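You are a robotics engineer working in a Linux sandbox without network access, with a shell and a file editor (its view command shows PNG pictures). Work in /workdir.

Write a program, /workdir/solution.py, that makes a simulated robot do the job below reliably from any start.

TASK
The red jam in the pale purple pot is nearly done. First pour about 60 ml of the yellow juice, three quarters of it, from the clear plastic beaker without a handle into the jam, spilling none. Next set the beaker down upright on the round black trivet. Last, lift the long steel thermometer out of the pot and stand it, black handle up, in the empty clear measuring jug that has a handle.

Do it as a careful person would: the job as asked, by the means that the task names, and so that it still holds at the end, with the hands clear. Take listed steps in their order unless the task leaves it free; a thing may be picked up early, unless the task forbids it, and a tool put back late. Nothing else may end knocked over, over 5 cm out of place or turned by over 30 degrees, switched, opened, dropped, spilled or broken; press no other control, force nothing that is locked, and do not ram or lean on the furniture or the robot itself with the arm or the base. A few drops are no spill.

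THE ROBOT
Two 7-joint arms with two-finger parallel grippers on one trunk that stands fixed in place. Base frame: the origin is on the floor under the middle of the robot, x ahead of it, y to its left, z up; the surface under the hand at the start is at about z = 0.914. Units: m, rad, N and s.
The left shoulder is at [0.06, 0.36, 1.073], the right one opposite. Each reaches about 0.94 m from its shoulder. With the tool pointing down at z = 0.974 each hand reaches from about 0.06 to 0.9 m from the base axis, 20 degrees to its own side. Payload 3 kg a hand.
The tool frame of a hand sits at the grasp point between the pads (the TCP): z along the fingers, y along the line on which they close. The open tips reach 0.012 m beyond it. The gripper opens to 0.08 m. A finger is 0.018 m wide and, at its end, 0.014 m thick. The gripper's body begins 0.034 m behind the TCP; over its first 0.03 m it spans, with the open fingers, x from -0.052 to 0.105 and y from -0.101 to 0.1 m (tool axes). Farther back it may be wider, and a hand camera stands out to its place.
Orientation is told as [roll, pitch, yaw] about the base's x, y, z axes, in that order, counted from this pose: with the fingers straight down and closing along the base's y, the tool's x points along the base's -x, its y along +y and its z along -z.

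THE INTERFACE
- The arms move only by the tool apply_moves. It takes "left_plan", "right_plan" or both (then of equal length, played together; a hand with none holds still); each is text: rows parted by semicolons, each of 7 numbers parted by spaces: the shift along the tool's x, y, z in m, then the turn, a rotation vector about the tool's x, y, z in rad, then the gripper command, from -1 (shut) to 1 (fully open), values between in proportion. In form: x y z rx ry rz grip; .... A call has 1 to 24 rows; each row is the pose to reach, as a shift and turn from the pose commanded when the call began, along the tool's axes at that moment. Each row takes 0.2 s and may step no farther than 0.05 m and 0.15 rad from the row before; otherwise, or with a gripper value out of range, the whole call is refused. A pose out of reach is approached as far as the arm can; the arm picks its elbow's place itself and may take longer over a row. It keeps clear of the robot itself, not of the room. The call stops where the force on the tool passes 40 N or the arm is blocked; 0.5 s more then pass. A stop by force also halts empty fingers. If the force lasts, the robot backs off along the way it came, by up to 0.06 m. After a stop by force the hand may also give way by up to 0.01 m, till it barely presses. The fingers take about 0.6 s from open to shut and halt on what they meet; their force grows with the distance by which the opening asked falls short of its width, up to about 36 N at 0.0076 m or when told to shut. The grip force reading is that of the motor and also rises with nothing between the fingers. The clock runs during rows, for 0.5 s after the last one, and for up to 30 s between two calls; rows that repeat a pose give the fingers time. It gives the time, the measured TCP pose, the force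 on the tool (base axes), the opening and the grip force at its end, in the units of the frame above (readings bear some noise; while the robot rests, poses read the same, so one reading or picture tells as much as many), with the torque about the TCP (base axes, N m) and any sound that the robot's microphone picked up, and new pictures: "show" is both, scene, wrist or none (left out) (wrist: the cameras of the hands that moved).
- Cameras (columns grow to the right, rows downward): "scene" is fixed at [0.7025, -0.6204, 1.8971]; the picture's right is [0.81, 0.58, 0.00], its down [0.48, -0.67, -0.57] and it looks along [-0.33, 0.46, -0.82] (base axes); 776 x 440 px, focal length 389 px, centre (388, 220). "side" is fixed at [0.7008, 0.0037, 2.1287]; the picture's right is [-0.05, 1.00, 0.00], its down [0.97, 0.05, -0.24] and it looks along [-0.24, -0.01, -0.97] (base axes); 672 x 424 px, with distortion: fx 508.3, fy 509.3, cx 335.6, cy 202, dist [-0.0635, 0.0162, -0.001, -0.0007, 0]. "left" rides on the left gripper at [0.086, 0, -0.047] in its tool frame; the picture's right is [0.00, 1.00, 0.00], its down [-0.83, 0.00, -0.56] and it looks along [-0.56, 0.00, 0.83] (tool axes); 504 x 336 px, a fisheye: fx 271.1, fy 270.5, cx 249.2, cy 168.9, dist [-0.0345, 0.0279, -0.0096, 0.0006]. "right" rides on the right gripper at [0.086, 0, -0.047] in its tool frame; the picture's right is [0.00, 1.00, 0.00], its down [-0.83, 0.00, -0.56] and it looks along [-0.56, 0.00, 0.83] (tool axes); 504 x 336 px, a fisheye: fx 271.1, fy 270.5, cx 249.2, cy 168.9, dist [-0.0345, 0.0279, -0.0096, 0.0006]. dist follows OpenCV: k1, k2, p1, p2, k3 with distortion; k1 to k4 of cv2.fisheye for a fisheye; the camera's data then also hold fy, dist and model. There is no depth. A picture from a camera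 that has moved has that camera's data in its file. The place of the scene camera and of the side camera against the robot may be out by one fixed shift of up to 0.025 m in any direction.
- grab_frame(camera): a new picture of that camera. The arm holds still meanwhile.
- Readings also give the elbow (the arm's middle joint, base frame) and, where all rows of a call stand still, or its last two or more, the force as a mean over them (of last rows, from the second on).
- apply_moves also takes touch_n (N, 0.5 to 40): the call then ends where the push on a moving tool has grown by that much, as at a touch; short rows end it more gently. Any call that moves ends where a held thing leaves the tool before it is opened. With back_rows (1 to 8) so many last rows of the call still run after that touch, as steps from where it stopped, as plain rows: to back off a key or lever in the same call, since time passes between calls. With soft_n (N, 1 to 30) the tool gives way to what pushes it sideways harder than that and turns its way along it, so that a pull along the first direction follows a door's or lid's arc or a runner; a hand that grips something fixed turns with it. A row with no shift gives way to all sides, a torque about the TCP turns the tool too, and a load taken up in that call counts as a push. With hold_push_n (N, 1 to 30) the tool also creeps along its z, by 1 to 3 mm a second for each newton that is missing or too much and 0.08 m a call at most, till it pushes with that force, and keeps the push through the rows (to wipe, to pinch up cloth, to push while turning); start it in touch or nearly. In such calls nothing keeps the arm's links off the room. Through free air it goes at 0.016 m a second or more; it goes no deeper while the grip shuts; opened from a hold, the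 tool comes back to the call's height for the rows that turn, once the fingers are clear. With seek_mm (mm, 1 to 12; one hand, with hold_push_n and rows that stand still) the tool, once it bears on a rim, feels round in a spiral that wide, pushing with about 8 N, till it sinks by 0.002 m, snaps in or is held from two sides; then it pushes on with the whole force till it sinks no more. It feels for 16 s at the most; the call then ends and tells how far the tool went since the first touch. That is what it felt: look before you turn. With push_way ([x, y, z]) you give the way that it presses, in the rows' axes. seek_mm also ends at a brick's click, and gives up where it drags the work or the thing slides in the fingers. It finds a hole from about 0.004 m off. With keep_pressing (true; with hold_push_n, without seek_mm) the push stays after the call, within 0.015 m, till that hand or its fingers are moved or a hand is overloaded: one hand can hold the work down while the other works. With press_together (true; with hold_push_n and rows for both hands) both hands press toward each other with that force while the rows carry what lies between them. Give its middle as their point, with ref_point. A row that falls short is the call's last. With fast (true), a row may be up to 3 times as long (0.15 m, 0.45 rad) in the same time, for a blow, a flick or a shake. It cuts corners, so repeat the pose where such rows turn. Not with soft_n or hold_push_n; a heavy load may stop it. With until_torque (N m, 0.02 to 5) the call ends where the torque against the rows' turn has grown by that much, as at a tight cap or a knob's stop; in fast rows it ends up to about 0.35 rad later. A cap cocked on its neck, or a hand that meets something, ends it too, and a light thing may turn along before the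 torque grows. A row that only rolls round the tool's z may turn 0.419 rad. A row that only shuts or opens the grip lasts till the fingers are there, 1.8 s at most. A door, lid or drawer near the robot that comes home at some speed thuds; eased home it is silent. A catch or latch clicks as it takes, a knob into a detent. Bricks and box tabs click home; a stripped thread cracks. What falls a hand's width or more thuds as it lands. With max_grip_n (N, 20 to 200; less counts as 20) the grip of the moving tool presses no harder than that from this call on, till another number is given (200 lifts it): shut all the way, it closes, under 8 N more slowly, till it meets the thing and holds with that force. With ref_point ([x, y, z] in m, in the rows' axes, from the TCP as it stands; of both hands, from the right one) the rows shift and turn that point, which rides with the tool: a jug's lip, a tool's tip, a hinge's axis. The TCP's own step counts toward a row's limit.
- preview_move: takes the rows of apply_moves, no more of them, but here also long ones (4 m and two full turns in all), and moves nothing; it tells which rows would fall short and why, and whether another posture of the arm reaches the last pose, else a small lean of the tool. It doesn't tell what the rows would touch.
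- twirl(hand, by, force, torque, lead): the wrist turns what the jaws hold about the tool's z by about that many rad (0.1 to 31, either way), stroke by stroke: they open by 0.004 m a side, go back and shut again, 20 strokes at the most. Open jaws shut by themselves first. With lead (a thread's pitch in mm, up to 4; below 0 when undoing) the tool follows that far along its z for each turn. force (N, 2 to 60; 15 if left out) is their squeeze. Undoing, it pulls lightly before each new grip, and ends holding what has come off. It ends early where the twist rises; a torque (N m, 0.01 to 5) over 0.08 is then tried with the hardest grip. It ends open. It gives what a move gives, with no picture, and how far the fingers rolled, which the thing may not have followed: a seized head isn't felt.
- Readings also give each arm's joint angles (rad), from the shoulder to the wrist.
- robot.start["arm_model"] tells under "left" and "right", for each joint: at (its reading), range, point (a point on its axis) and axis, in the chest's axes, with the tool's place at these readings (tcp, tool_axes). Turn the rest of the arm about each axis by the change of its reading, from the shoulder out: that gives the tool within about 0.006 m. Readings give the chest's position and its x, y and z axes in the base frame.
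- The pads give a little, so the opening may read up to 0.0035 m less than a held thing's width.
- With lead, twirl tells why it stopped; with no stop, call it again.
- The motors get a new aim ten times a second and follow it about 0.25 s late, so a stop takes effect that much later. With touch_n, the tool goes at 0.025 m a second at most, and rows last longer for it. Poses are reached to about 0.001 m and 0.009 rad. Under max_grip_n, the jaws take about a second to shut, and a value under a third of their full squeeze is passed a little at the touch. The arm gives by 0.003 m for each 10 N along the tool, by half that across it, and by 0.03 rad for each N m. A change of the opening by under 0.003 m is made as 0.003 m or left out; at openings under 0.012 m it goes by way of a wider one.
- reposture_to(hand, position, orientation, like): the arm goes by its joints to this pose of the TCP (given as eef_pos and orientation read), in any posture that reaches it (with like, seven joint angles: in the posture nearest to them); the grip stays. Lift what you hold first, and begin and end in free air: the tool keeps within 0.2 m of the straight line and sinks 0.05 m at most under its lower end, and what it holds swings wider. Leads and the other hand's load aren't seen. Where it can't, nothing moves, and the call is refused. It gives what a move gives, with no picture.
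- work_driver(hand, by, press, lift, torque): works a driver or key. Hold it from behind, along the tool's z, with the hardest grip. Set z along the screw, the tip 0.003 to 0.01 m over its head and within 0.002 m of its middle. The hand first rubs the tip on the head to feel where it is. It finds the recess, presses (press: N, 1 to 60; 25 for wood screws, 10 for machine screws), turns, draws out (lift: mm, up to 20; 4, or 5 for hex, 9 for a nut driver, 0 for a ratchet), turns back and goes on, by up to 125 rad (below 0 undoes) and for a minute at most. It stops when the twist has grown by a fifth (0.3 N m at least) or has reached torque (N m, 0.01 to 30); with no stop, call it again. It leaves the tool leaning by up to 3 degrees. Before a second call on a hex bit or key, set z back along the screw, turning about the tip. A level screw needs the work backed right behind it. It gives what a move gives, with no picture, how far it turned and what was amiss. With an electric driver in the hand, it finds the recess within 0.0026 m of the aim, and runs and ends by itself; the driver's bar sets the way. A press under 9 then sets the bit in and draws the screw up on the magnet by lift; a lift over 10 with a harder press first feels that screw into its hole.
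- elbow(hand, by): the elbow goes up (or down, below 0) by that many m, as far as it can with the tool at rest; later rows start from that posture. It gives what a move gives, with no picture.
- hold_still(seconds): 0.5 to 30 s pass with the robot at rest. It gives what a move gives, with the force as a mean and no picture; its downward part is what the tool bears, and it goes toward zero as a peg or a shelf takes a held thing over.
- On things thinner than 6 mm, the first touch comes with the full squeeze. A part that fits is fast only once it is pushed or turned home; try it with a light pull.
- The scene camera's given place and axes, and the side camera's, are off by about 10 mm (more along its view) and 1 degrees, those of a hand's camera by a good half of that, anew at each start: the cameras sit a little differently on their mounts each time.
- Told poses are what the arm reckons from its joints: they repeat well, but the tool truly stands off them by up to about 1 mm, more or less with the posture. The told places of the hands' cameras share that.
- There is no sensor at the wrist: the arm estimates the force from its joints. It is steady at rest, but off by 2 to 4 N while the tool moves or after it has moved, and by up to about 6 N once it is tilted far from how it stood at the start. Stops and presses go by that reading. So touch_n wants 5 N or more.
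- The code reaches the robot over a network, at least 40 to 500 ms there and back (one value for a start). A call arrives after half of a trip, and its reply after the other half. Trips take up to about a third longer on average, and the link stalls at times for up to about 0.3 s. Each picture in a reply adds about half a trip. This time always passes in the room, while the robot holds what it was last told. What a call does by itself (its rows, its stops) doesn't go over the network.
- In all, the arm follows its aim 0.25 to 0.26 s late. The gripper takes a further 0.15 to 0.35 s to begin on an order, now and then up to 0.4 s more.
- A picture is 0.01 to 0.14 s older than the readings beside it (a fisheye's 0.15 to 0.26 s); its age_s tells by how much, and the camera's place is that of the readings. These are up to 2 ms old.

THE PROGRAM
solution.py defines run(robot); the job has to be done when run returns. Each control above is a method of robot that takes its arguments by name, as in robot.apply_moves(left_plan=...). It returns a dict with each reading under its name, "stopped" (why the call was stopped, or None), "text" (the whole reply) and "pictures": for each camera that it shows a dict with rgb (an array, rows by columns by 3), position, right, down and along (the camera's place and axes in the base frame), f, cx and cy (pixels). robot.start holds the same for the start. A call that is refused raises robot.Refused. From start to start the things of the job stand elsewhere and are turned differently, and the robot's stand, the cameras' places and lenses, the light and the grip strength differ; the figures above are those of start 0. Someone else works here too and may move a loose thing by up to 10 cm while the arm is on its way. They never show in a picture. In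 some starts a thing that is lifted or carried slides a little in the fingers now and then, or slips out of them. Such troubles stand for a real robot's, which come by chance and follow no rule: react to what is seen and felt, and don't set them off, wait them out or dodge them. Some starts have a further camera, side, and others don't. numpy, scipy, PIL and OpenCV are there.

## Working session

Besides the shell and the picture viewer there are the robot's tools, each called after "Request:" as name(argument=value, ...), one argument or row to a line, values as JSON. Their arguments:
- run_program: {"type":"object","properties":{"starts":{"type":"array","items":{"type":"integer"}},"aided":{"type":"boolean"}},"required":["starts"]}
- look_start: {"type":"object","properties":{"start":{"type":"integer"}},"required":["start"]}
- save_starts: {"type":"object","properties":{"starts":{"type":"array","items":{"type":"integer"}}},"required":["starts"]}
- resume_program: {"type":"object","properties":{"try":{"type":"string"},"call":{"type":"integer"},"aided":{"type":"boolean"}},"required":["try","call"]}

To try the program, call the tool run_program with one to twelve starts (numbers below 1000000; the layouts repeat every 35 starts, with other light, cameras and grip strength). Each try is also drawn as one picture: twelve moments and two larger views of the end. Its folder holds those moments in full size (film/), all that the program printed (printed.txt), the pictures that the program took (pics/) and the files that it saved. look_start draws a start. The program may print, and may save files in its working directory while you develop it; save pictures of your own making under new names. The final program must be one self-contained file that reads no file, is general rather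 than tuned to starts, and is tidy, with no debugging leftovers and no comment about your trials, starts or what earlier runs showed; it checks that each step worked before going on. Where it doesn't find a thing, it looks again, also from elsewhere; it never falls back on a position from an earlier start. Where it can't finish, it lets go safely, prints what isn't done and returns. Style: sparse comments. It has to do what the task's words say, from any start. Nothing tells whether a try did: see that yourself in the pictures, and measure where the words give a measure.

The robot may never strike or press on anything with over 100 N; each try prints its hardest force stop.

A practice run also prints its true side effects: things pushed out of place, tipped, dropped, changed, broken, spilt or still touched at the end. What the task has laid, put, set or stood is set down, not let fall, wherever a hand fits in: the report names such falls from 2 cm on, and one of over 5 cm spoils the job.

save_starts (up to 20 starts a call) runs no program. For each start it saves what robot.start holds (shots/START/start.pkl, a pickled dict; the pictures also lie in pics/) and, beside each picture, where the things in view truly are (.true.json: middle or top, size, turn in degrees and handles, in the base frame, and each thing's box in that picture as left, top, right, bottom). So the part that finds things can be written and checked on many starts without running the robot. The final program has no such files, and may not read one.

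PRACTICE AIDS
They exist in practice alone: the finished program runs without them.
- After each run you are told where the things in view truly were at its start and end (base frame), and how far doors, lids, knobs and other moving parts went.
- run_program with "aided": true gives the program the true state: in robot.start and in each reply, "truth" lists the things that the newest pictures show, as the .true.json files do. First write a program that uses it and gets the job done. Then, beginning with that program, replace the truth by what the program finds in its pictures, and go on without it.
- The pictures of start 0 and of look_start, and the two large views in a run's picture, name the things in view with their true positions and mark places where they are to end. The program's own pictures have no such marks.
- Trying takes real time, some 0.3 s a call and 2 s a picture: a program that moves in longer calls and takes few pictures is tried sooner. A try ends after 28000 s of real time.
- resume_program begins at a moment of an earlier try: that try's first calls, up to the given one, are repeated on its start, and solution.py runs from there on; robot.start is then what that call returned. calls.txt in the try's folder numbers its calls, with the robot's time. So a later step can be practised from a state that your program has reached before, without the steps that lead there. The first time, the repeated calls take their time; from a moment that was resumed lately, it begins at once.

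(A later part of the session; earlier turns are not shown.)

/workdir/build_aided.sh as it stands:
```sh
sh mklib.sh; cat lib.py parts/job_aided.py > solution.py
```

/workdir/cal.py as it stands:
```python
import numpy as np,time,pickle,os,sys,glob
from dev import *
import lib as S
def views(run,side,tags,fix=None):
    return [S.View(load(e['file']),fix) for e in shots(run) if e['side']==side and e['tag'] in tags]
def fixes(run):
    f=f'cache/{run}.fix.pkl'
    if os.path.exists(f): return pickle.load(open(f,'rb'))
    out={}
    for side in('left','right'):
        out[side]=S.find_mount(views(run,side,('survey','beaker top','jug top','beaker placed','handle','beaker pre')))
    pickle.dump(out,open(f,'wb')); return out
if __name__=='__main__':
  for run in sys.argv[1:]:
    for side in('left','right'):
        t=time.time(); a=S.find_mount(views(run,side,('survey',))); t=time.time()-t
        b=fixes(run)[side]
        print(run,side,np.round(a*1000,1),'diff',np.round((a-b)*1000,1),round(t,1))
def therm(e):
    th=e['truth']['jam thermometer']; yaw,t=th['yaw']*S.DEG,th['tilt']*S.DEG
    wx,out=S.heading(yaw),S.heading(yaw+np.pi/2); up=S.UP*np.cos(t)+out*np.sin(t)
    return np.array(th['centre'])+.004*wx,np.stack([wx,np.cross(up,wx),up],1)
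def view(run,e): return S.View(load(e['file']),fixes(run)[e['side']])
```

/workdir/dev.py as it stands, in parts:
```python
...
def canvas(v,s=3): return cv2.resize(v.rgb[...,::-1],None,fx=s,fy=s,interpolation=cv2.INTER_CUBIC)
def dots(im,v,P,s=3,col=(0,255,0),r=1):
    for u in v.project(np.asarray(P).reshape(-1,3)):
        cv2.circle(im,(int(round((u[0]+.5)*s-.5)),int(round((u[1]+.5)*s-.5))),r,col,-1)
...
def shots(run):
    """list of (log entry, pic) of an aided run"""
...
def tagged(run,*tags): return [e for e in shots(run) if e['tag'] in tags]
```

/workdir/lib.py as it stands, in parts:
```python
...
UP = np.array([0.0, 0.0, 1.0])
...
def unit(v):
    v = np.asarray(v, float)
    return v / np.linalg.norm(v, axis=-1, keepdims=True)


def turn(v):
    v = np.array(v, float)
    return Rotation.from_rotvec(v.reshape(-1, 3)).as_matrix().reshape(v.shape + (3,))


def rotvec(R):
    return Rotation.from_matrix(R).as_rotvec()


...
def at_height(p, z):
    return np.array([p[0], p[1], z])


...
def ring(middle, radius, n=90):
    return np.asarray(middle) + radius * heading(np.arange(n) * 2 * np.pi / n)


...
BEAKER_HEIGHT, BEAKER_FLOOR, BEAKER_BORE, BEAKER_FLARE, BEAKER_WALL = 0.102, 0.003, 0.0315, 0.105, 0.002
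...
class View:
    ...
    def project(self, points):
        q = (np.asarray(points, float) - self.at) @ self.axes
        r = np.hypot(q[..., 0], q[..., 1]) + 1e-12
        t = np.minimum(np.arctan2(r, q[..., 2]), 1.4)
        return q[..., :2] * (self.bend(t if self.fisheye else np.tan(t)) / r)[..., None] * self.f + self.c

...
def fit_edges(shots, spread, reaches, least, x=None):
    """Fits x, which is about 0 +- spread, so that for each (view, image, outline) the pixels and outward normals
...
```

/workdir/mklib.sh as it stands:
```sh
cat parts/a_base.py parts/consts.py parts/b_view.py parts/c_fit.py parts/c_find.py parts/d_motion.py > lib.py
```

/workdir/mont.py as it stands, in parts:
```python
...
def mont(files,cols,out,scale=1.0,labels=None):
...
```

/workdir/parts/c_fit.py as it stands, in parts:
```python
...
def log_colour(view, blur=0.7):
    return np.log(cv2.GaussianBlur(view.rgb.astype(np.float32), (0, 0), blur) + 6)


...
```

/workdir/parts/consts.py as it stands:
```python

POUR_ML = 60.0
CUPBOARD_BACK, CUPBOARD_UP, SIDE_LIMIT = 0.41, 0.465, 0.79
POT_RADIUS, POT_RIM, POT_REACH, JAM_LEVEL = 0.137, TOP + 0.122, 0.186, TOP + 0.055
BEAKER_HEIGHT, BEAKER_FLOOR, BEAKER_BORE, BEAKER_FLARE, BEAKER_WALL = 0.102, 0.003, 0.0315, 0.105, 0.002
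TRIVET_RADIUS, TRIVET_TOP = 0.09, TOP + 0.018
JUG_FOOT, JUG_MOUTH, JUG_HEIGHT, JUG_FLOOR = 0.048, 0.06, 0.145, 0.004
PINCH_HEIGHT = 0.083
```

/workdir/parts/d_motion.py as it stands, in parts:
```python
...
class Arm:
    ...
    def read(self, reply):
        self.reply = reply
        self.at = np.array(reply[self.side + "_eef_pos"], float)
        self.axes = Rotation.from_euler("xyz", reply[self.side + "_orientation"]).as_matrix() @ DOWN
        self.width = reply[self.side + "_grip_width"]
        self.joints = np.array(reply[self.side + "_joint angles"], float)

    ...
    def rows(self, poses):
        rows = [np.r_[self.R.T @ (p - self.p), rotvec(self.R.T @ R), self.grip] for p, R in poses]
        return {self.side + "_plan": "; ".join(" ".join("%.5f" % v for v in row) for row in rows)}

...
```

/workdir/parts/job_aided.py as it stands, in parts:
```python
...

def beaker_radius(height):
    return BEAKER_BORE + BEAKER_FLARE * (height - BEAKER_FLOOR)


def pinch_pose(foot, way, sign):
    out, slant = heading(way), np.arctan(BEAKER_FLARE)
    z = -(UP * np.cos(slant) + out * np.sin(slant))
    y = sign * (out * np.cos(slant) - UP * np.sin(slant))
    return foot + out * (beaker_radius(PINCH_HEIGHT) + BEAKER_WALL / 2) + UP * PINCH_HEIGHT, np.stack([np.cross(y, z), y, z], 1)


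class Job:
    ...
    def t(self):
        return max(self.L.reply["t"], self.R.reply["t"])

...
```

Request:
run_program(
  starts=[116],
  aided=true,
)

```text
start 116: the program ran to its end; ended at 58 s after 110 calls; force stops 0; side effects: beaker is still touched; picture: runs/012_start116/film.png
truly, at the start (base frame, m): measuring beaker middle [0.401, 0.124, 0.965], turned -93.0 degrees; jam pot middle [0.387, -0.131, 0.975], turned 88.0 degrees; trivet top [0.337, 0.377, 0.932], turned -151.0 degrees; jam thermometer middle [0.257, -0.083, 1.08], turned 69.0 degrees; measuring jug top [0.404, -0.516, 0.918], turned -7.0 degrees; dotted spatula middle [0.416, -0.234, 1.015], turned -164.0 degrees; measuring jug middle [0.419, -0.518, 0.986], turned -7.0 degrees; strawberry middle [0.56, -0.37, 0.929], turned -90.0 degrees; strawberry middle [0.6, -0.42, 0.93], turned -23.0 degrees; strawberry middle [0.55, -0.465, 0.929], turned 111.0 degrees; strawberry middle [0.64, -0.386, 0.927], turned 46.0 degrees; strawberry middle [0.65, -0.455, 0.93], turned 178.0 degrees; bruised strawberry middle [0.61, -0.507, 0.927], turned -113.0 degrees; jar lid middle [0.695, 0.13, 0.994], turned -80.0 degrees; thermometer clip middle [0.257, -0.079, 1.024], turned to -7.7 degrees (shut -19.0, open 25.0)
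truly, at the end (base frame, m): measuring beaker middle [0.401, 0.124, 1.026], turned -93.0 degrees; jam pot middle [0.387, -0.131, 0.975], turned 88.0 degrees; trivet top [0.337, 0.377, 0.932], turned -151.0 degrees; jam thermometer middle [0.257, -0.083, 1.08], turned 69.0 degrees; measuring jug top [0.404, -0.516, 0.918], turned -7.0 degrees; trivet middle [0.337, 0.377, 0.923], turned -151.0 degrees; thermometer clip middle [0.257, -0.079, 1.024], turned to -7.7 degrees (shut -19.0, open 25.0); jar lid middle [0.695, 0.13, 0.994], turned -80.0 degrees; measuring jug middle [0.419, -0.518, 0.986], turned -7.0 degrees; capped canning jar middle [0.695, 0.13, 0.956], turned -80.0 degrees; open canning jar middle [0.695, 0.23, 0.956], turned -60.0 degrees; spoon rest middle [0.625, 0.35, 0.928], turned -6.0 degrees; drawer cabinet top drawer middle [0.464, 0.366, 0.766], slid to 0.0 (shut 0.0, open 0.4); dial middle [0.705, 0.015, 0.962], turned to 0.0 degrees (shut 0.0, open 355.0); kitchen timer middle [0.705, 0.015, 0.931], turned -100.0 degrees; dotted spatula middle [0.415, -0.234, 1.015], turned -163.0 degrees
truly, parts that move: thermometer clip turns from -19 (shut) to 25 (open) degrees: -7.7 at the start, -7.7 to -7.7 on the way, -7.7 at the end; dial turns from 0 (shut) to 355 (open) degrees: 0 at the start, 0 to 0 on the way, 0 at the end; drawer cabinet top drawer slides from 0 (shut) to 400 (open) mm: 0 at the start, 0 to 0 on the way, 0 at the end
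 14, 15, 16, 17, 18, 19, 20, 21, 22, 23, 24 (row 12: joint 7 at its end (1 is at the shoulder); short by 0.013 m and 1.676 rad; another posture of the arm reaches the last pose)
PREV left hand would fall short: row 12, 13, 14, 15, 16, 17, 18, 19, 20, 21, 22, 23, 24 (row 12: joint 7 at its end (1 is at the shoulder); short by 0.01 m and 1.414 rad; another posture of the arm reaches the last pose)
PREV left hand would fall short: row 14, 15, 16, 17, 18, 19, 20, 21, 22, 23, 24 (row 14: joint 7 at its end (1 is at the shoulder); short by 0.019 m and 2.042 rad; another posture of the arm reaches the last pose)
PREV left hand would fall short: row 6, 7, 8, 9, 10, 11, 12, 13, 14, 15, 16, 17, 18, 19, 20, 21, 22, 23, 24 (row 6: joint 2, 7 at its end (1 is at the shoulder); short by 0.009 m and 1.047 rad; another posture of the arm reaches the last pose)
PREV left hand would fall short: row 12, 13, 14, 15, 16, 17, 18, 19, 20, 21, 22, 23, 24 (row 12: joint 7 at its end (1 is at the shoulder); short by 0.011 m and 1.518 rad; another posture of the arm reaches the last pose)
PREV left hand would fall short: row 6, 7, 8, 9, 10, 11, 12, 13, 14, 15, 16, 17, 18, 19, 20, 21, 22, 23, 24 (row 6: joint 2, 7 at its end (1 is at the shoulder); short by 0.01 m and 1.292 rad; another posture of the arm reaches the last pose)
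PREV left hand would fall short: row 14, 15, 16, 17, 18, 19, 20, 21, 22, 23, 24 (row 14: joint 7 at its end (1 is at the shoulder); short by 0.017 m and 1.693 rad; another posture of the arm reaches the last pose)
PREV left hand would fall short: row 10, 11, 12, 13, 14, 15, 16, 17, 18, 19, 20, 21, 22, 23, 24 (row 10: joint 7 at its end (1 is at the shoulder); short by 0.009 m and 1.85 rad; another posture of the arm reaches the last pose)
PREV left hand would fall short: row 12, 13, 14, 15, 16, 17, 18, 19, 20, 21, 22, 23, 24 (row 12: joint 7 at its end (1 is at the shoulder); short by 0.014 m and 1.571 rad; another posture of the arm reaches the last pose)
PREV left hand would fall short: row 14, 15, 16, 17, 18, 19, 20, 21, 22, 23, 24 (row 14: joint 7 at its end (1 is at the shoulder); short by 0.015 m and 1.85 rad; another posture of the arm reaches the last pose)
TROUBLE the left arm has no free way ['Traceback (most recent call last):', '  File "solution.py", line 802, in run', '    job.pour()', '    ~~~~~~~~^^', '  File "solution.py", line 651, in pour', '    i = arm.travel(options, costs, step=0.03, keep=90)', '  File "solution.py", line 490, in travel']
```

```bash
cd /workdir && python - <<'EOF'
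s=open('parts/d_motion.py').read()
s=s.replace('''        rows = [np.r_[self.R.T @ (p - self.p), rotvec(self.R.T @ R), self.grip] for p, R in poses]
''','''        rows, spin = [], np.zeros(3)
        for p, R in poses:
            short = rotvec(self.R.T @ R)
            spin = min((short, short - 2 * np.pi * unit(short + 1e-12)), key=lambda v: np.linalg.norm(v - spin))
            rows.append(np.r_[self.R.T @ (p - self.p), spin, self.grip])
''')
open('parts/d_motion.py','w').write(s)
EOF
sh build_aided.sh
cat >> cal.py <<'EOF'
RUNS=[r[5:] for r in sorted(glob.glob('runs/009*')+glob.glob('runs/01[01]*')) if r[5:] not in('009_start0','010_start4')]
def survey(run): return [view(run,e) for e in tagged(run,'survey')]
def truth(run): return tagged(run,'beaker top')[0]['truth']
EOF
python - <<'EOF'
from cal import *
for r in RUNS: fixes(r)
mont([e['file'] for e in tagged('011_start120','survey')]+[tagged('011_start120','beaker top')[0]['file']],3,'v/a.png',1)
EOF
```

```text
(no output)
```

View /workdir/v/a.png

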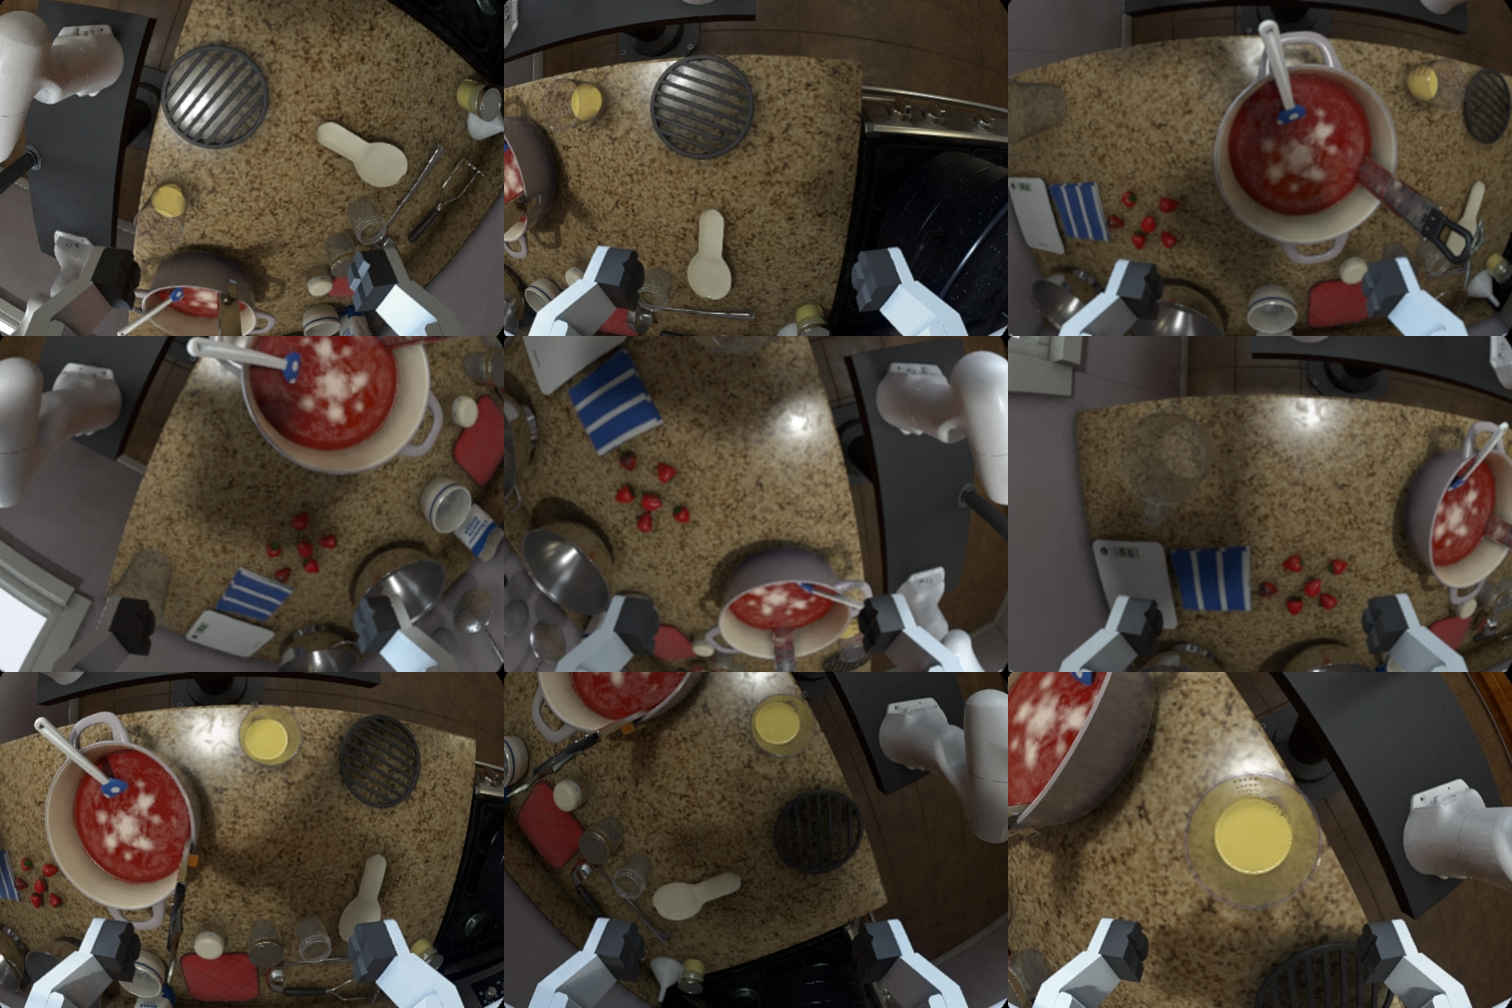

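```bash
cd /workdir && python - <<'EOF'
from cal import *
fs=[]
for r in ('011_start120','011_start113','011_start121'):
    L=shots(r); t=[e for e in L if e['tag'][:4]=='tilt']
    fs+=[[e for e in L if e['tag']=='beaker up'][0],t[2],t[7],[e for e in L if e['tag']=='over trivet'][0]]
mont([e['file'] for e in fs],4,'v/a.png',.8,[e['tag'] for e in fs])
EOF
```

```text
(no output)
```

View /workdir/v/a.png

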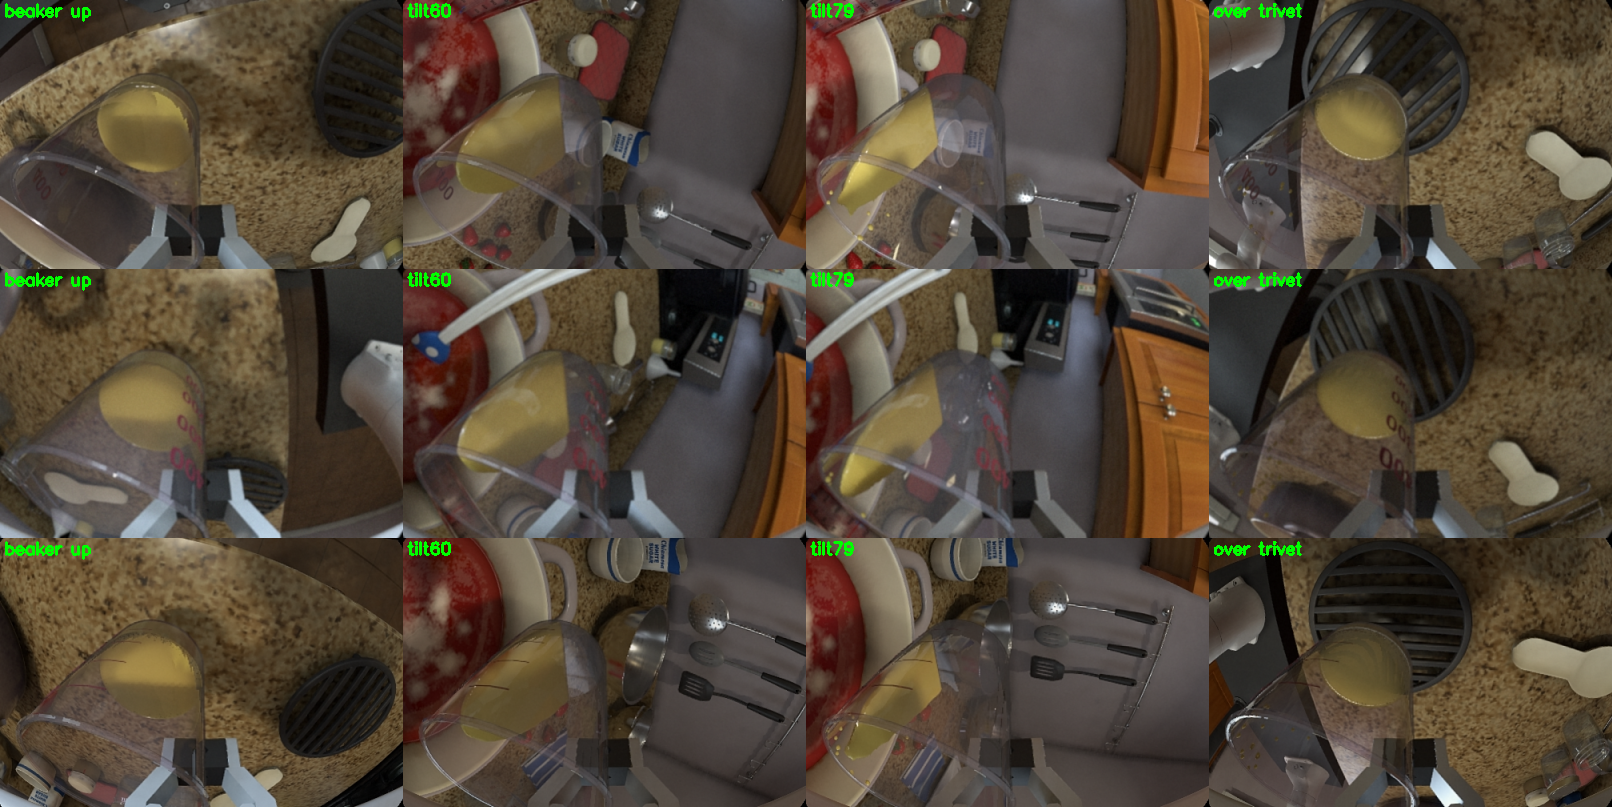

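```bash
cd /workdir && cat >> parts/c_fit.py <<'EOF'


def hull_outline(view, points, n=110):
    """The outline of a convex body that is given by points."""
    rays = unit(points - view.at)
    middle = unit(rays.mean(0))
    side = unit(np.cross(middle, [0.31, 0.73, 0.11]))
    plane = np.stack([side, np.cross(middle, side)])
    flat = rays @ plane.T / (rays @ middle)[:, None]
    centre, stretch = flat.mean(0), np.linalg.cholesky(np.cov(flat.T) + 1e-6 * np.eye(2))
    flat = (flat - centre) @ np.linalg.inv(stretch).T
    hull = flat[cv2.convexHull(flat.astype(np.float32), returnPoints=False)[:, 0]]
    edges = unit(np.roll(hull, -1, 0) - hull + 1e-12)
    normals = edges[:, ::-1] * [1, -1]
    ways = ring(np.zeros(3), 1, n)[:, :2]
    nearness = ways @ normals.T / np.sum(normals * hull, 1)
    spots = ways / nearness.max(1)[:, None]
    uv, ahead, outside = (view.project(view.at + middle + (p @ stretch.T + centre) @ plane)
                          for p in (spots, spots + 0.01 * edges[nearness.argmax(1)], 1.01 * spots))
    normal = unit((ahead - uv + 1e-9)[:, ::-1] * [1, -1])
    return uv, normal * np.sign(np.sum(normal * (outside - uv), 1))[:, None]
EOF
cat > parts/c_juice.py <<'EOF'


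def beaker_radius(height):
    return BEAKER_BORE + BEAKER_FLARE * (height - BEAKER_FLOOR)


def juice_ml(lean, level):
    """The volume under a level, counted from the middle of the foot, in a beaker that leans so."""
    step = (BEAKER_HEIGHT - BEAKER_FLOOR) / 200
    h = BEAKER_FLOOR + (np.arange(200) + 0.5) * step
    r = beaker_radius(h)
    k = np.clip((h * np.cos(lean) - level) / (r * np.sin(lean)), -1, 1)
    return 1e6 * step * np.sum(r * r * (np.arccos(k) - k * np.sqrt(1 - k * k)))


def holds_ml(lean):
    return juice_ml(lean, BEAKER_HEIGHT * np.cos(lean) - beaker_radius(BEAKER_HEIGHT) * np.sin(lean))


def juice_body(foot, axis, ml):
    lean = max(np.arccos(axis[2]), 0.015)
    low = unit(np.cross(axis, np.cross(axis, UP) + 1e-9))
    level = brentq(lambda z: juice_ml(lean, z) - np.clip(ml, 1, 200), -0.05, 0.12, xtol=1e-10)
    wet = np.arccos(np.clip((BEAKER_FLOOR * np.cos(lean) - level) / (BEAKER_BORE * np.sin(lean)), -1, 0.98))
    a = np.linspace(-wet, wet, 61)[:, None]
    out = np.cos(a) * low + np.sin(a) * np.cross(axis, low)
    base, wall = axis * BEAKER_FLOOR + BEAKER_BORE * out, axis + BEAKER_FLARE * out
    rise = np.clip((level - base[:, 2]) / np.maximum(wall[:, 2], 1e-4), 0, BEAKER_HEIGHT - BEAKER_FLOOR)
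    return foot + np.vstack([base, base + wall * rise[:, None]])


def yellowness(view):
    r, g, b = np.moveaxis(log_colour(view), -1, 0)
    return (g - b) - 1.3 * (r - g)
EOF
sed -i 's#parts/c_fit.py#parts/c_fit.py parts/c_juice.py#' mklib.sh
python - <<'EOF'
s=open('/workdir/parts/job_aided.py').read()
a=s.index('def beaker_radius'); b=s.index('def pinch_pose')
open('/workdir/parts/job_aided.py','w').write(s[:a]+s[b:])
EOF
sh mklib.sh
cat > t9.py <<'EOF'
from cal import *
ims=[]
for run,tag,k in (('010_start1','tilt54',0),('010_start2','tilt64',0),('011_start121','tilt60',1),('011_start113','tilt45',1)):
    e=tagged(run,tag)[k]; v=view(run,e)
    c=S.log_colour(v); r,g,b=np.moveaxis(c,-1,0)
    sl=np.s_[60:290,0:290]
    ims+=[np.clip(v.rgb[sl][...,::-1]*1.4,0,255).astype(np.uint8)]
    lin=cv2.GaussianBlur(v.rgb.astype(np.float32),(0,0),.7)
    for f in ((g-b)*250+30,(r-g)*500+30,S.yellowness(v)*250+80,(2.1*lin[...,1]-lin[...,2]-1.1*lin[...,0])*2.5+60):
        ims.append(cv2.cvtColor(np.clip(f[sl],0,255).astype(np.uint8),cv2.COLOR_GRAY2BGR))
mont(ims,5,'v/a.png',1.05)
EOF
python t9.py
```

```text
(no output)
```

View /workdir/v/a.png

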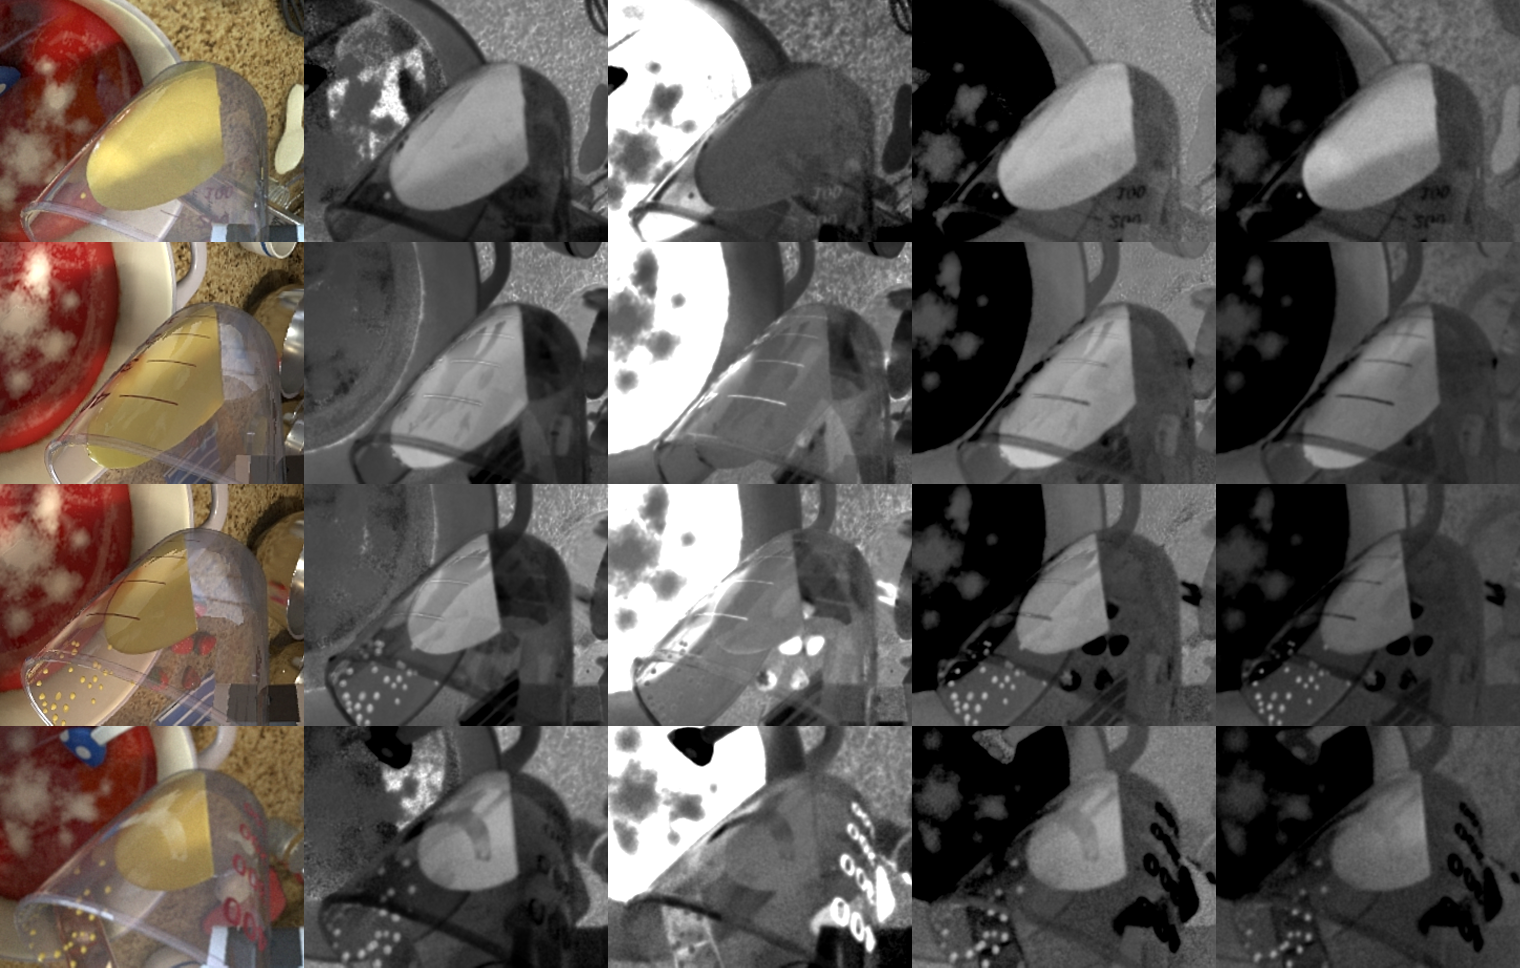

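```bash
cd /workdir && cat > t10.py <<'EOF'
from cal import *
import sys
def nominal():
    s=np.arctan(.105); out=np.array([1.,0,0]); z=-(S.UP*np.cos(s)+out*np.sin(s)); y=out*np.cos(s)-S.UP*np.sin(s)
    R=np.stack([np.cross(y,z),y,z],1); p=out*(.0315+.105*.08+.001)+S.UP*.083
    return R.T@-p, R.T@S.UP
FOOT,AXIS=nominal()
def feat(v,kind):
    if kind==0: return S.yellowness(v)
    lin=cv2.GaussianBlur(v.rgb.astype(np.float32),(0,0),.7)
    if kind==1: return (2.1*lin[...,1]-lin[...,2]-1.1*lin[...,0])/np.median(lin[100:200,120:220,1])
    r,g,b=np.moveaxis(S.log_colour(v),-1,0); return g-b-.7*np.maximum(r-g-.15,0)
def held(x):
    Q=S.turn(x[3:6]); return Q@FOOT+x[:3],Q@AXIS
def fit(run,es,groups,v0,kind,spread=[.002,.0015,.006,.02,.04,.04],reaches=(14,7,4,2.5,2)):
    sh=[]
    for e,g in zip(es,groups):
        v=view(run,e)
        def o(v,x,e=e,g=g):
            f,a=held(x); return S.hull_outline(v,S.juice_body(e['p']+e['R']@f,e['R']@a,v0[g]+x[6+g]))
        sh.append((v,feat(v,kind),o))
    x,share=S.fit_edges(sh,spread+[20]*len(v0),reaches,.05)
    return x,share,sh
def overlay(sh,x):
    ims=[]
    for v,_,o in sh:
        im=np.clip(canvas(v,2)*1.4,0,255).astype(np.uint8)
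        for u in o(v,x)[0]: cv2.circle(im,(int(u[0]*2+1),int(u[1]*2+1)),1,(255,0,0),-1)
        ims.append(im[150:560,20:500])
    return ims
if __name__=='__main__':
  ims=[]
  for run in RUNS:
    t=[e for e in shots(run) if e['tag'][:4]=='tilt']
    if not t: continue
    es=t[:4]+(t[-3:] if len(t)>6 else []); gr=[0]*4+[1]*(len(es)-4)
    print(run[4:].ljust(9),end=' ')
    for kind in (0,1,2):
        x,share,sh=fit(run,es,gr,[80,20],kind)
        print(np.round(x[6:]+[80,20],1),round(np.mean(share),2),end=' | ')
        if kind==0:
            xs=x
            if run in('011_start120','011_start121','011_start113'): ims+=overlay([sh[i] for i in(0,3,5)],x)
    print(np.round(xs[:6]*1000).astype(int),flush=True)
  mont(ims,3,'v/a.png')
EOF
time python t10.py
```

```text
start18   [73.4 24.6] 0.2 | [74.3 23.8] 0.19 | [76.8 17.4] 0.24 | [  3   2  -5  29 -25  60]
start6    [71.8 21.4] 0.24 | [68.5 22.9] 0.22 | [70.1 23.6] 0.22 | [  3   0  -5   0 -11  51]
start0    [60.9 20. ] 0.3 | [65.2 20. ] 0.25 | [64.4 20. ] 0.25 | [ 4  2 -8 -9 26 64]
start1    [62.3 20. ] 0.31 | [58.2 20. ] 0.28 | [60.9 20. ] 0.31 | [  4   2  -8  19 -28  80]
start12   [68.4 20. ] 0.26 | [62.7 20. ] 0.29 | [60.2 20. ] 0.24 | [ 3  1 -3 54 -6 57]
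start13   [61.9 20. ] 0.3 | [68.4 20. ] 0.3 | [61.6 20. ] 0.28 | [  3   2  -7 -12 -13  55]
start2    [70.8 20. ] 0.25 | [65.3 20. ] 0.27 | [63.9 20. ] 0.26 | [  4   0  -4  -5 -76  75]
start3    [69.2 20. ] 0.22 | [62. 20.] 0.21 | [61.5 20. ] 0.23 | [  4   1  -5 -11 -29  64]
start5    [64.6 20. ] 0.29 | [67. 20.] 0.29 | [66.4 20. ] 0.31 | [  3  -1  -9 -38 -14  55]
start109  [58.7 20. ] 0.3 | [56.  20.4] 0.38 | [57.7 20.9] 0.4 | [  4   5  -9   5 -29  79]
start112  [63.1 22.4] 0.23 | [67.4 22.3] 0.14 | [65.3 22.9] 0.21 | [ 2  4 -4 13  3 37]
start113  [62.9 26.6] 0.25 | [61.5 25.9] 0.22 | [60.  26.3] 0.27 | [ 3  3 -8 10 17 58]
start114  [57.3 21.7] 0.32 | [59.4 23.1] 0.26 | [57.2 22.1] 0.37 | [  4   4 -10  35 -11  80]
start115  [57.3 21.5] 0.4 | [56.2 21.1] 0.37 | [58.4 21.9] 0.41 | [ 4  5 -6 38 -4 70]
start119  [59.9 22.5] 0.29 | [66.6 25.9] 0.25 | [60.8 24.7] 0.28 | [  3   3 -10  13 -12  63]
start120  [62.5 22. ] 0.32 | [60.  22.2] 0.25 | [63.5 22.5] 0.28 | [  4   1   0 -37 -18  65]
start121  [57.8 19.9] 0.34 | [57.7 21.2] 0.33 | [58.1 20.3] 0.37 | [ 4  3 -9 13  3 82]
start122  [57.8 22. ] 0.38 | [56.1 21.8] 0.35 | [58.7 22.6] 0.36 | [ 4  5 -8 29 -2 78]
real	1m38.812s
user	1m38.494s
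sys	0m0.239s
```

View /workdir/v/a.png

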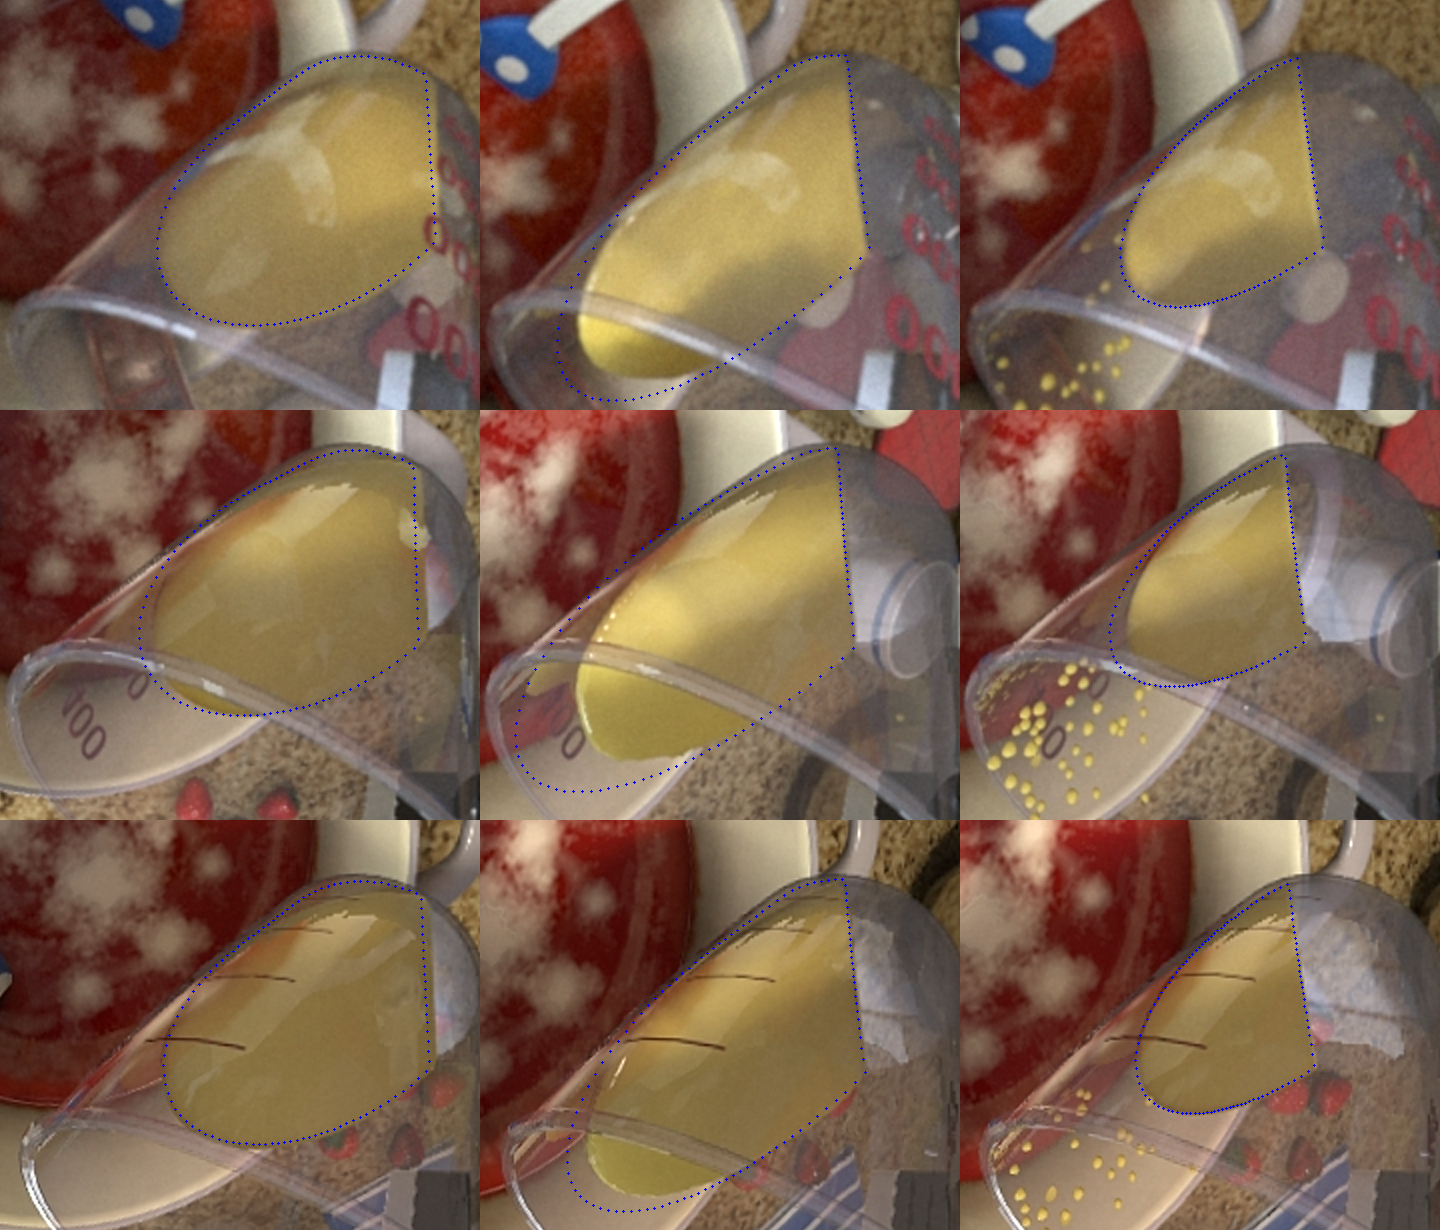

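```bash
cd /workdir && cat > t11.py <<'EOF'
from t10 import *
ims=[]
run='011_start121'
L=shots(run); t=[e for e in L if e['tag'][:4]=='tilt']
for e in [tagged(run,'beaker at')[0],t[0],t[3],t[4],t[6],t[9]]:
    v=view(run,e); f,a=held(np.array([0,0,0,0,0,0.]))
    if e['tag']=='beaker at': f,a=S.at_height(e['truth']['measuring beaker']['centre'],S.TOP),S.UP
    else: f,a=e['p']+e['R']@f,e['R']@a
    im=np.clip(canvas(v,2)*1.4,0,255).astype(np.uint8)
    u=S.unit(np.cross(a,[.3,.2,.1])); w=np.cross(a,u); an=np.linspace(0,6.28,80)[:,None]
    for h,r in((0,.0325),(.102,.0438)): dots(im,v,f+a*h+r*(np.cos(an)*u+np.sin(an)*w),2,(0,255,0),1)
    ml=80 if e['t']<=t[3]['t'] else min(80,S.holds_ml(np.arccos(a[2]))) if e['t']<t[8]['t'] else 20
    print(e['tag'],round(np.degrees(np.arccos(a[2])),1),e['truth']['measuring beaker']['tilt'],round(ml,1))
    dots(im,v,S.juice_body(f,a,ml),2,(255,0,0),1)
    ims.append(im[150:640,0:530])
mont(ims,3,'v/a.png')
EOF
python t11.py
```

```text
beaker at 0.0 0 80
tilt45 45.2 44 80
tilt64 63.8 63 80
tilt70 69.9 69 52.7
tilt77 77.0 76 18.3
tilt60 60.2 59 20
```

View /workdir/v/a.png

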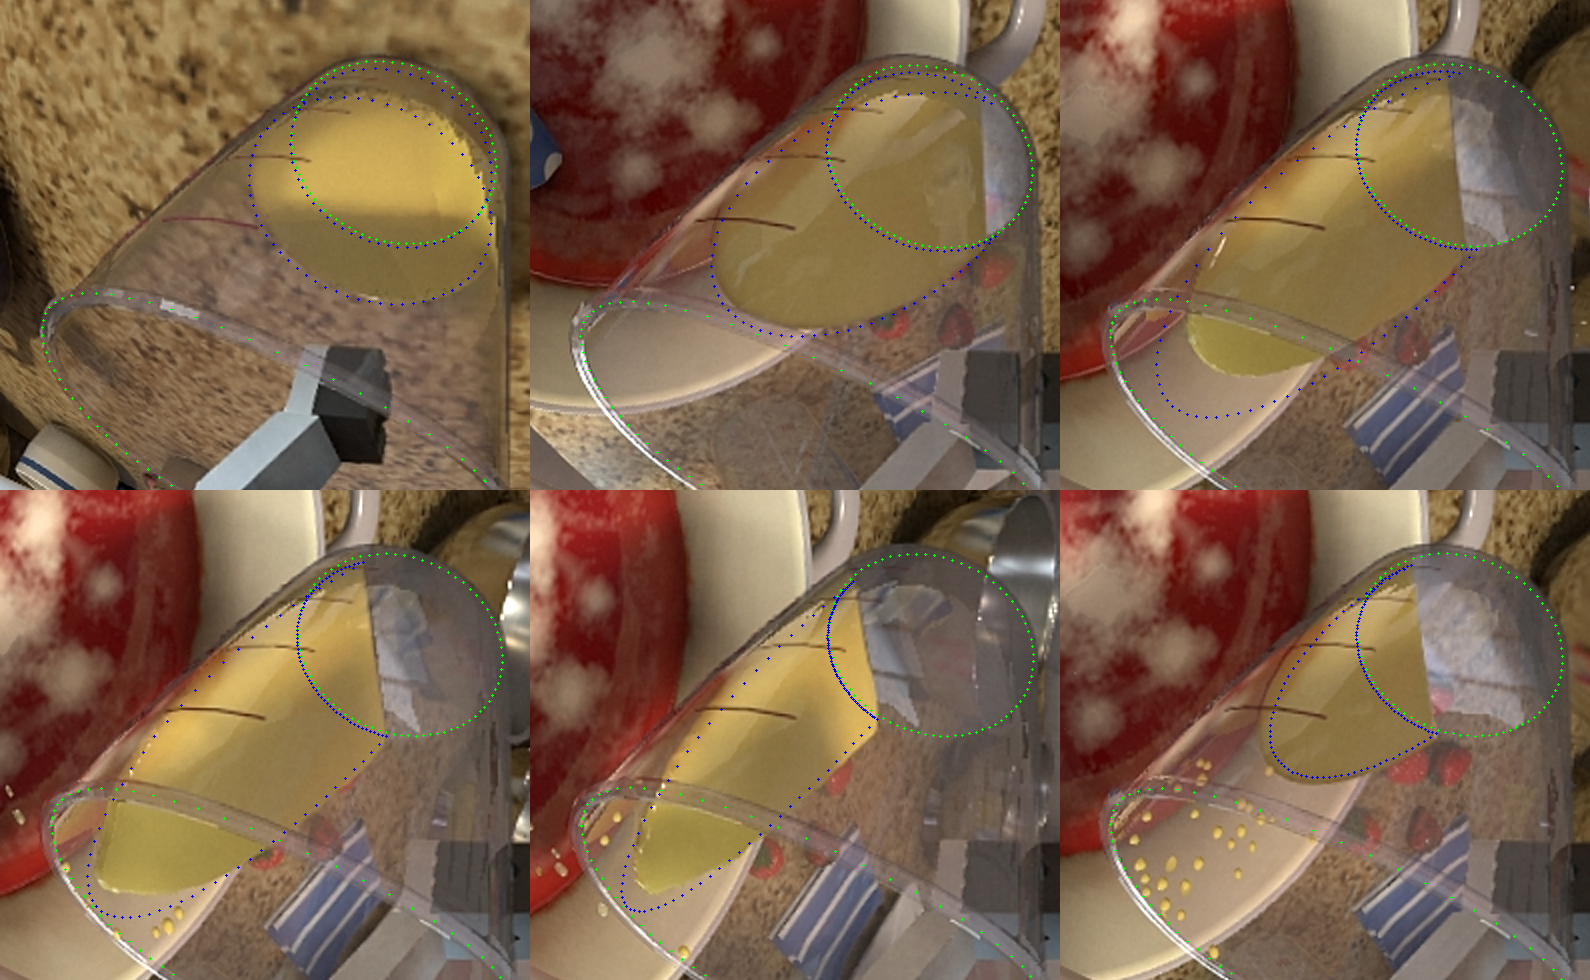

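```bash
cd /workdir && cat > t12.py <<'EOF'
from t10 import *
from scipy.optimize import brentq
def vol(G,lean,level):
    bore,flare,floor=G
    step=(.102-floor)/200; h=floor+(np.arange(200)+.5)*step; r=bore+flare*(h-floor)
    k=np.clip((h*np.cos(lean)-level)/(r*np.sin(lean)),-1,1)
    return 1e6*step*np.sum(r*r*(np.arccos(k)-k*np.sqrt(1-k*k)))
def shore(v,G,foot,axis,ml):
    bore,flare,floor=G
    lean=np.arccos(axis[2]); side=S.unit(np.cross(axis,S.UP)); low=np.cross(axis,side); 
    if low[2]>0: low=-low
    if side@(v.at-foot)>0: side=-side
    level=brentq(lambda z:vol(G,lean,z)-np.clip(ml,2,200),-.05,.12,xtol=1e-10)
    wet=np.arccos(np.clip((floor*np.cos(lean)-level)/(bore*np.sin(lean)),-.995,.98))
    a=wet*np.linspace(-.25,.95,44)[:,None]
    out=np.cos(a)*low+np.sin(a)*side
    base,wall=axis*floor+bore*out,axis+flare*out
    P=base+wall*((level-base[:,2])/wall[:,2])[:,None]
    chord=axis*floor+bore*(np.cos(wet)*low+np.sin(wet)*np.linspace(.9,-.6,22)[:,None]*side)
    uvs,ns=[],[]
    mid=v.project(foot+(P[9]+chord[11])/2)
    for line in(P,chord):
        uv=v.project(foot+line); n=S.unit(np.gradient(uv,axis=0)[:,::-1]*[1,-1]); uvs.append(uv); ns.append(n*np.sign(np.sum(n*(uv-mid),1))[:,None])
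    return np.vstack(uvs),np.vstack(ns)
G0=np.array([.033,.1,.003])
def fit2(run,es,groups,v0,sv,sg,kind=0,G0=G0,spread=[.001,.0007,.002,.008,.015,.015],z0=0):
    sh=[]
    for e,g in zip(es,groups):
        v=view(run,e)
        def o(v,x,e=e,g=g):
            f,a=held(x[:6]+[0,0,z0,TILT0,0,0]); return shore(v,G0+x[6:9],e['p']+e['R']@f,e['R']@a,v0[g]+x[9+g])
        sh.append((v,feat(v,kind),o))
    x,share=S.fit_edges(sh,list(spread)+list(sg)+list(sv),(14,7,4,2.5,2),.05)
    return x,share,sh
TILT0=0
e=tagged('011_start121','tilt60')[0]
for s in(.02,-.02):
    if np.arccos((e['R']@held(np.array([0,0,0,s,0,0]))[1])[2])<1.047: TILT0=s
if __name__=='__main__':
  print(TILT0); ims=[]
  for run in RUNS:
    t=[e for e in shots(run) if e['tag'][:4]=='tilt']
    if not t: continue
    es=t[:4]+(t[-3:] if len(t)>6 else []); gr=[0]*4+[1]*(len(es)-4)
    x,share,sh=fit2(run,es,gr,[80,20],[1e-3,10],[.003,.04,.004],z0=.0105*(run[-3:]=='120'))
    print(run[4:].ljust(9),np.round(x[9:]+[80,20],1),np.round((x[6:9]+G0)*1000,1),np.round(share,1),np.round(x[:6]*1000).astype(int),flush=True)
    if run in('011_start120','011_start121','011_start113'): ims+=overlay([sh[i] for i in(0,3,5)],x)
  mont(ims,3,'v/a.png')
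EOF
time python t12.py
```

```text
0.02
start18   [80.  26.7] [33.4 49.4  5.1] [0.6 0.5 0.  0.1 0.3 0.3 0.4] [ 1  0  0  6 -6  6]
start6    [80.  23.7] [35.9 56.1  0.7] [0.  0.5 0.4 0.5 0.3 0.3 0.1] [  0   1   0  -2 -15   1]
start0    [80. 20.] [35.8 42.4  0.4] [0.1 0.7 0.5 0.5] [-1  0  1  1 32 -8]
start1    [80. 20.] [37.1 50.6  1.2] [0.  0.7 0.5 0.7] [  0   0   0   2 -10  -2]
start12   [80. 20.] [35.5 79.1  0.8] [0.4 0.2 0.4 0.3] [ -1   0   1  -2   1 -10]
start13   [80. 20.] [36.  44.7  0.4] [0.  0.4 0.7 0.6] [  0   0   0   2 -22   2]
start2    [80. 20.] [35.9 38.1  0.9] [0.1 0.6 0.6 0.6] [  0   1   0  -1 -21   6]
start3    [80. 20.] [ 33.4 103.4  -0.9] [0.1 0.5 0.1 0.1] [ -1   1   0  -8 -16 -11]
start5    [80. 20.] [36.8 30.1  1.6] [0.2 0.4 0.5 0.5] [  0   0   0   2 -12  -2]
start109  [80.  29.6] [35.9 64.3 -0.8] [0.  0.4 0.7 0.5 0.1 0.7 0.7] [ -2   1   0  -9 -14 -15]
start112  [80.  31.2] [35.7 53.1 -0.8] [0.1 0.3 0.3 0.5 0.  0.6 0.2] [  0   1   0  -6 -20  -2]
start113  [80.  37.1] [35.8 70.6 -0.1] [0.  0.5 0.4 0.2 0.  0.6 0.6] [  0   1   0  -3 -10   2]
start114  [80.  32.7] [37.  65.9  0.1] [0.1 0.3 0.5 0.5 0.  0.5 0.6] [ -1   0   1  -3 -17  -4]
start115  [80.  30.2] [36.4 70.  -2.6] [0.1 0.5 0.7 0.7 0.  0.8 0.7] [ -1   1   1  -6 -11  -8]
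start119  [80.  32.8] [36.9 66.   0.4] [0.1 0.6 0.3 0.4 0.1 0.5 0.5] [ -1   1   0  -5 -10 -11]
start120  [80.  29.5] [35.6 43.6  0. ] [0.1 0.7 0.6 0.5 0.3 0.3 0.4] [  0   0   1   6 -24   1]
start121  [80. 30.] [37.  57.  -0.2] [0.1 0.4 0.6 0.6 0.3 0.6 0.6] [ 0  1  0 -3 -5  2]
start122  [80.  31.5] [36.3 73.4 -0.7] [0.  0.6 0.7 0.5 0.  0.7 0.8] [ 0  1  0 -6 -7 -3]
real	0m36.818s
user	0m36.404s
sys	0m0.172s
```

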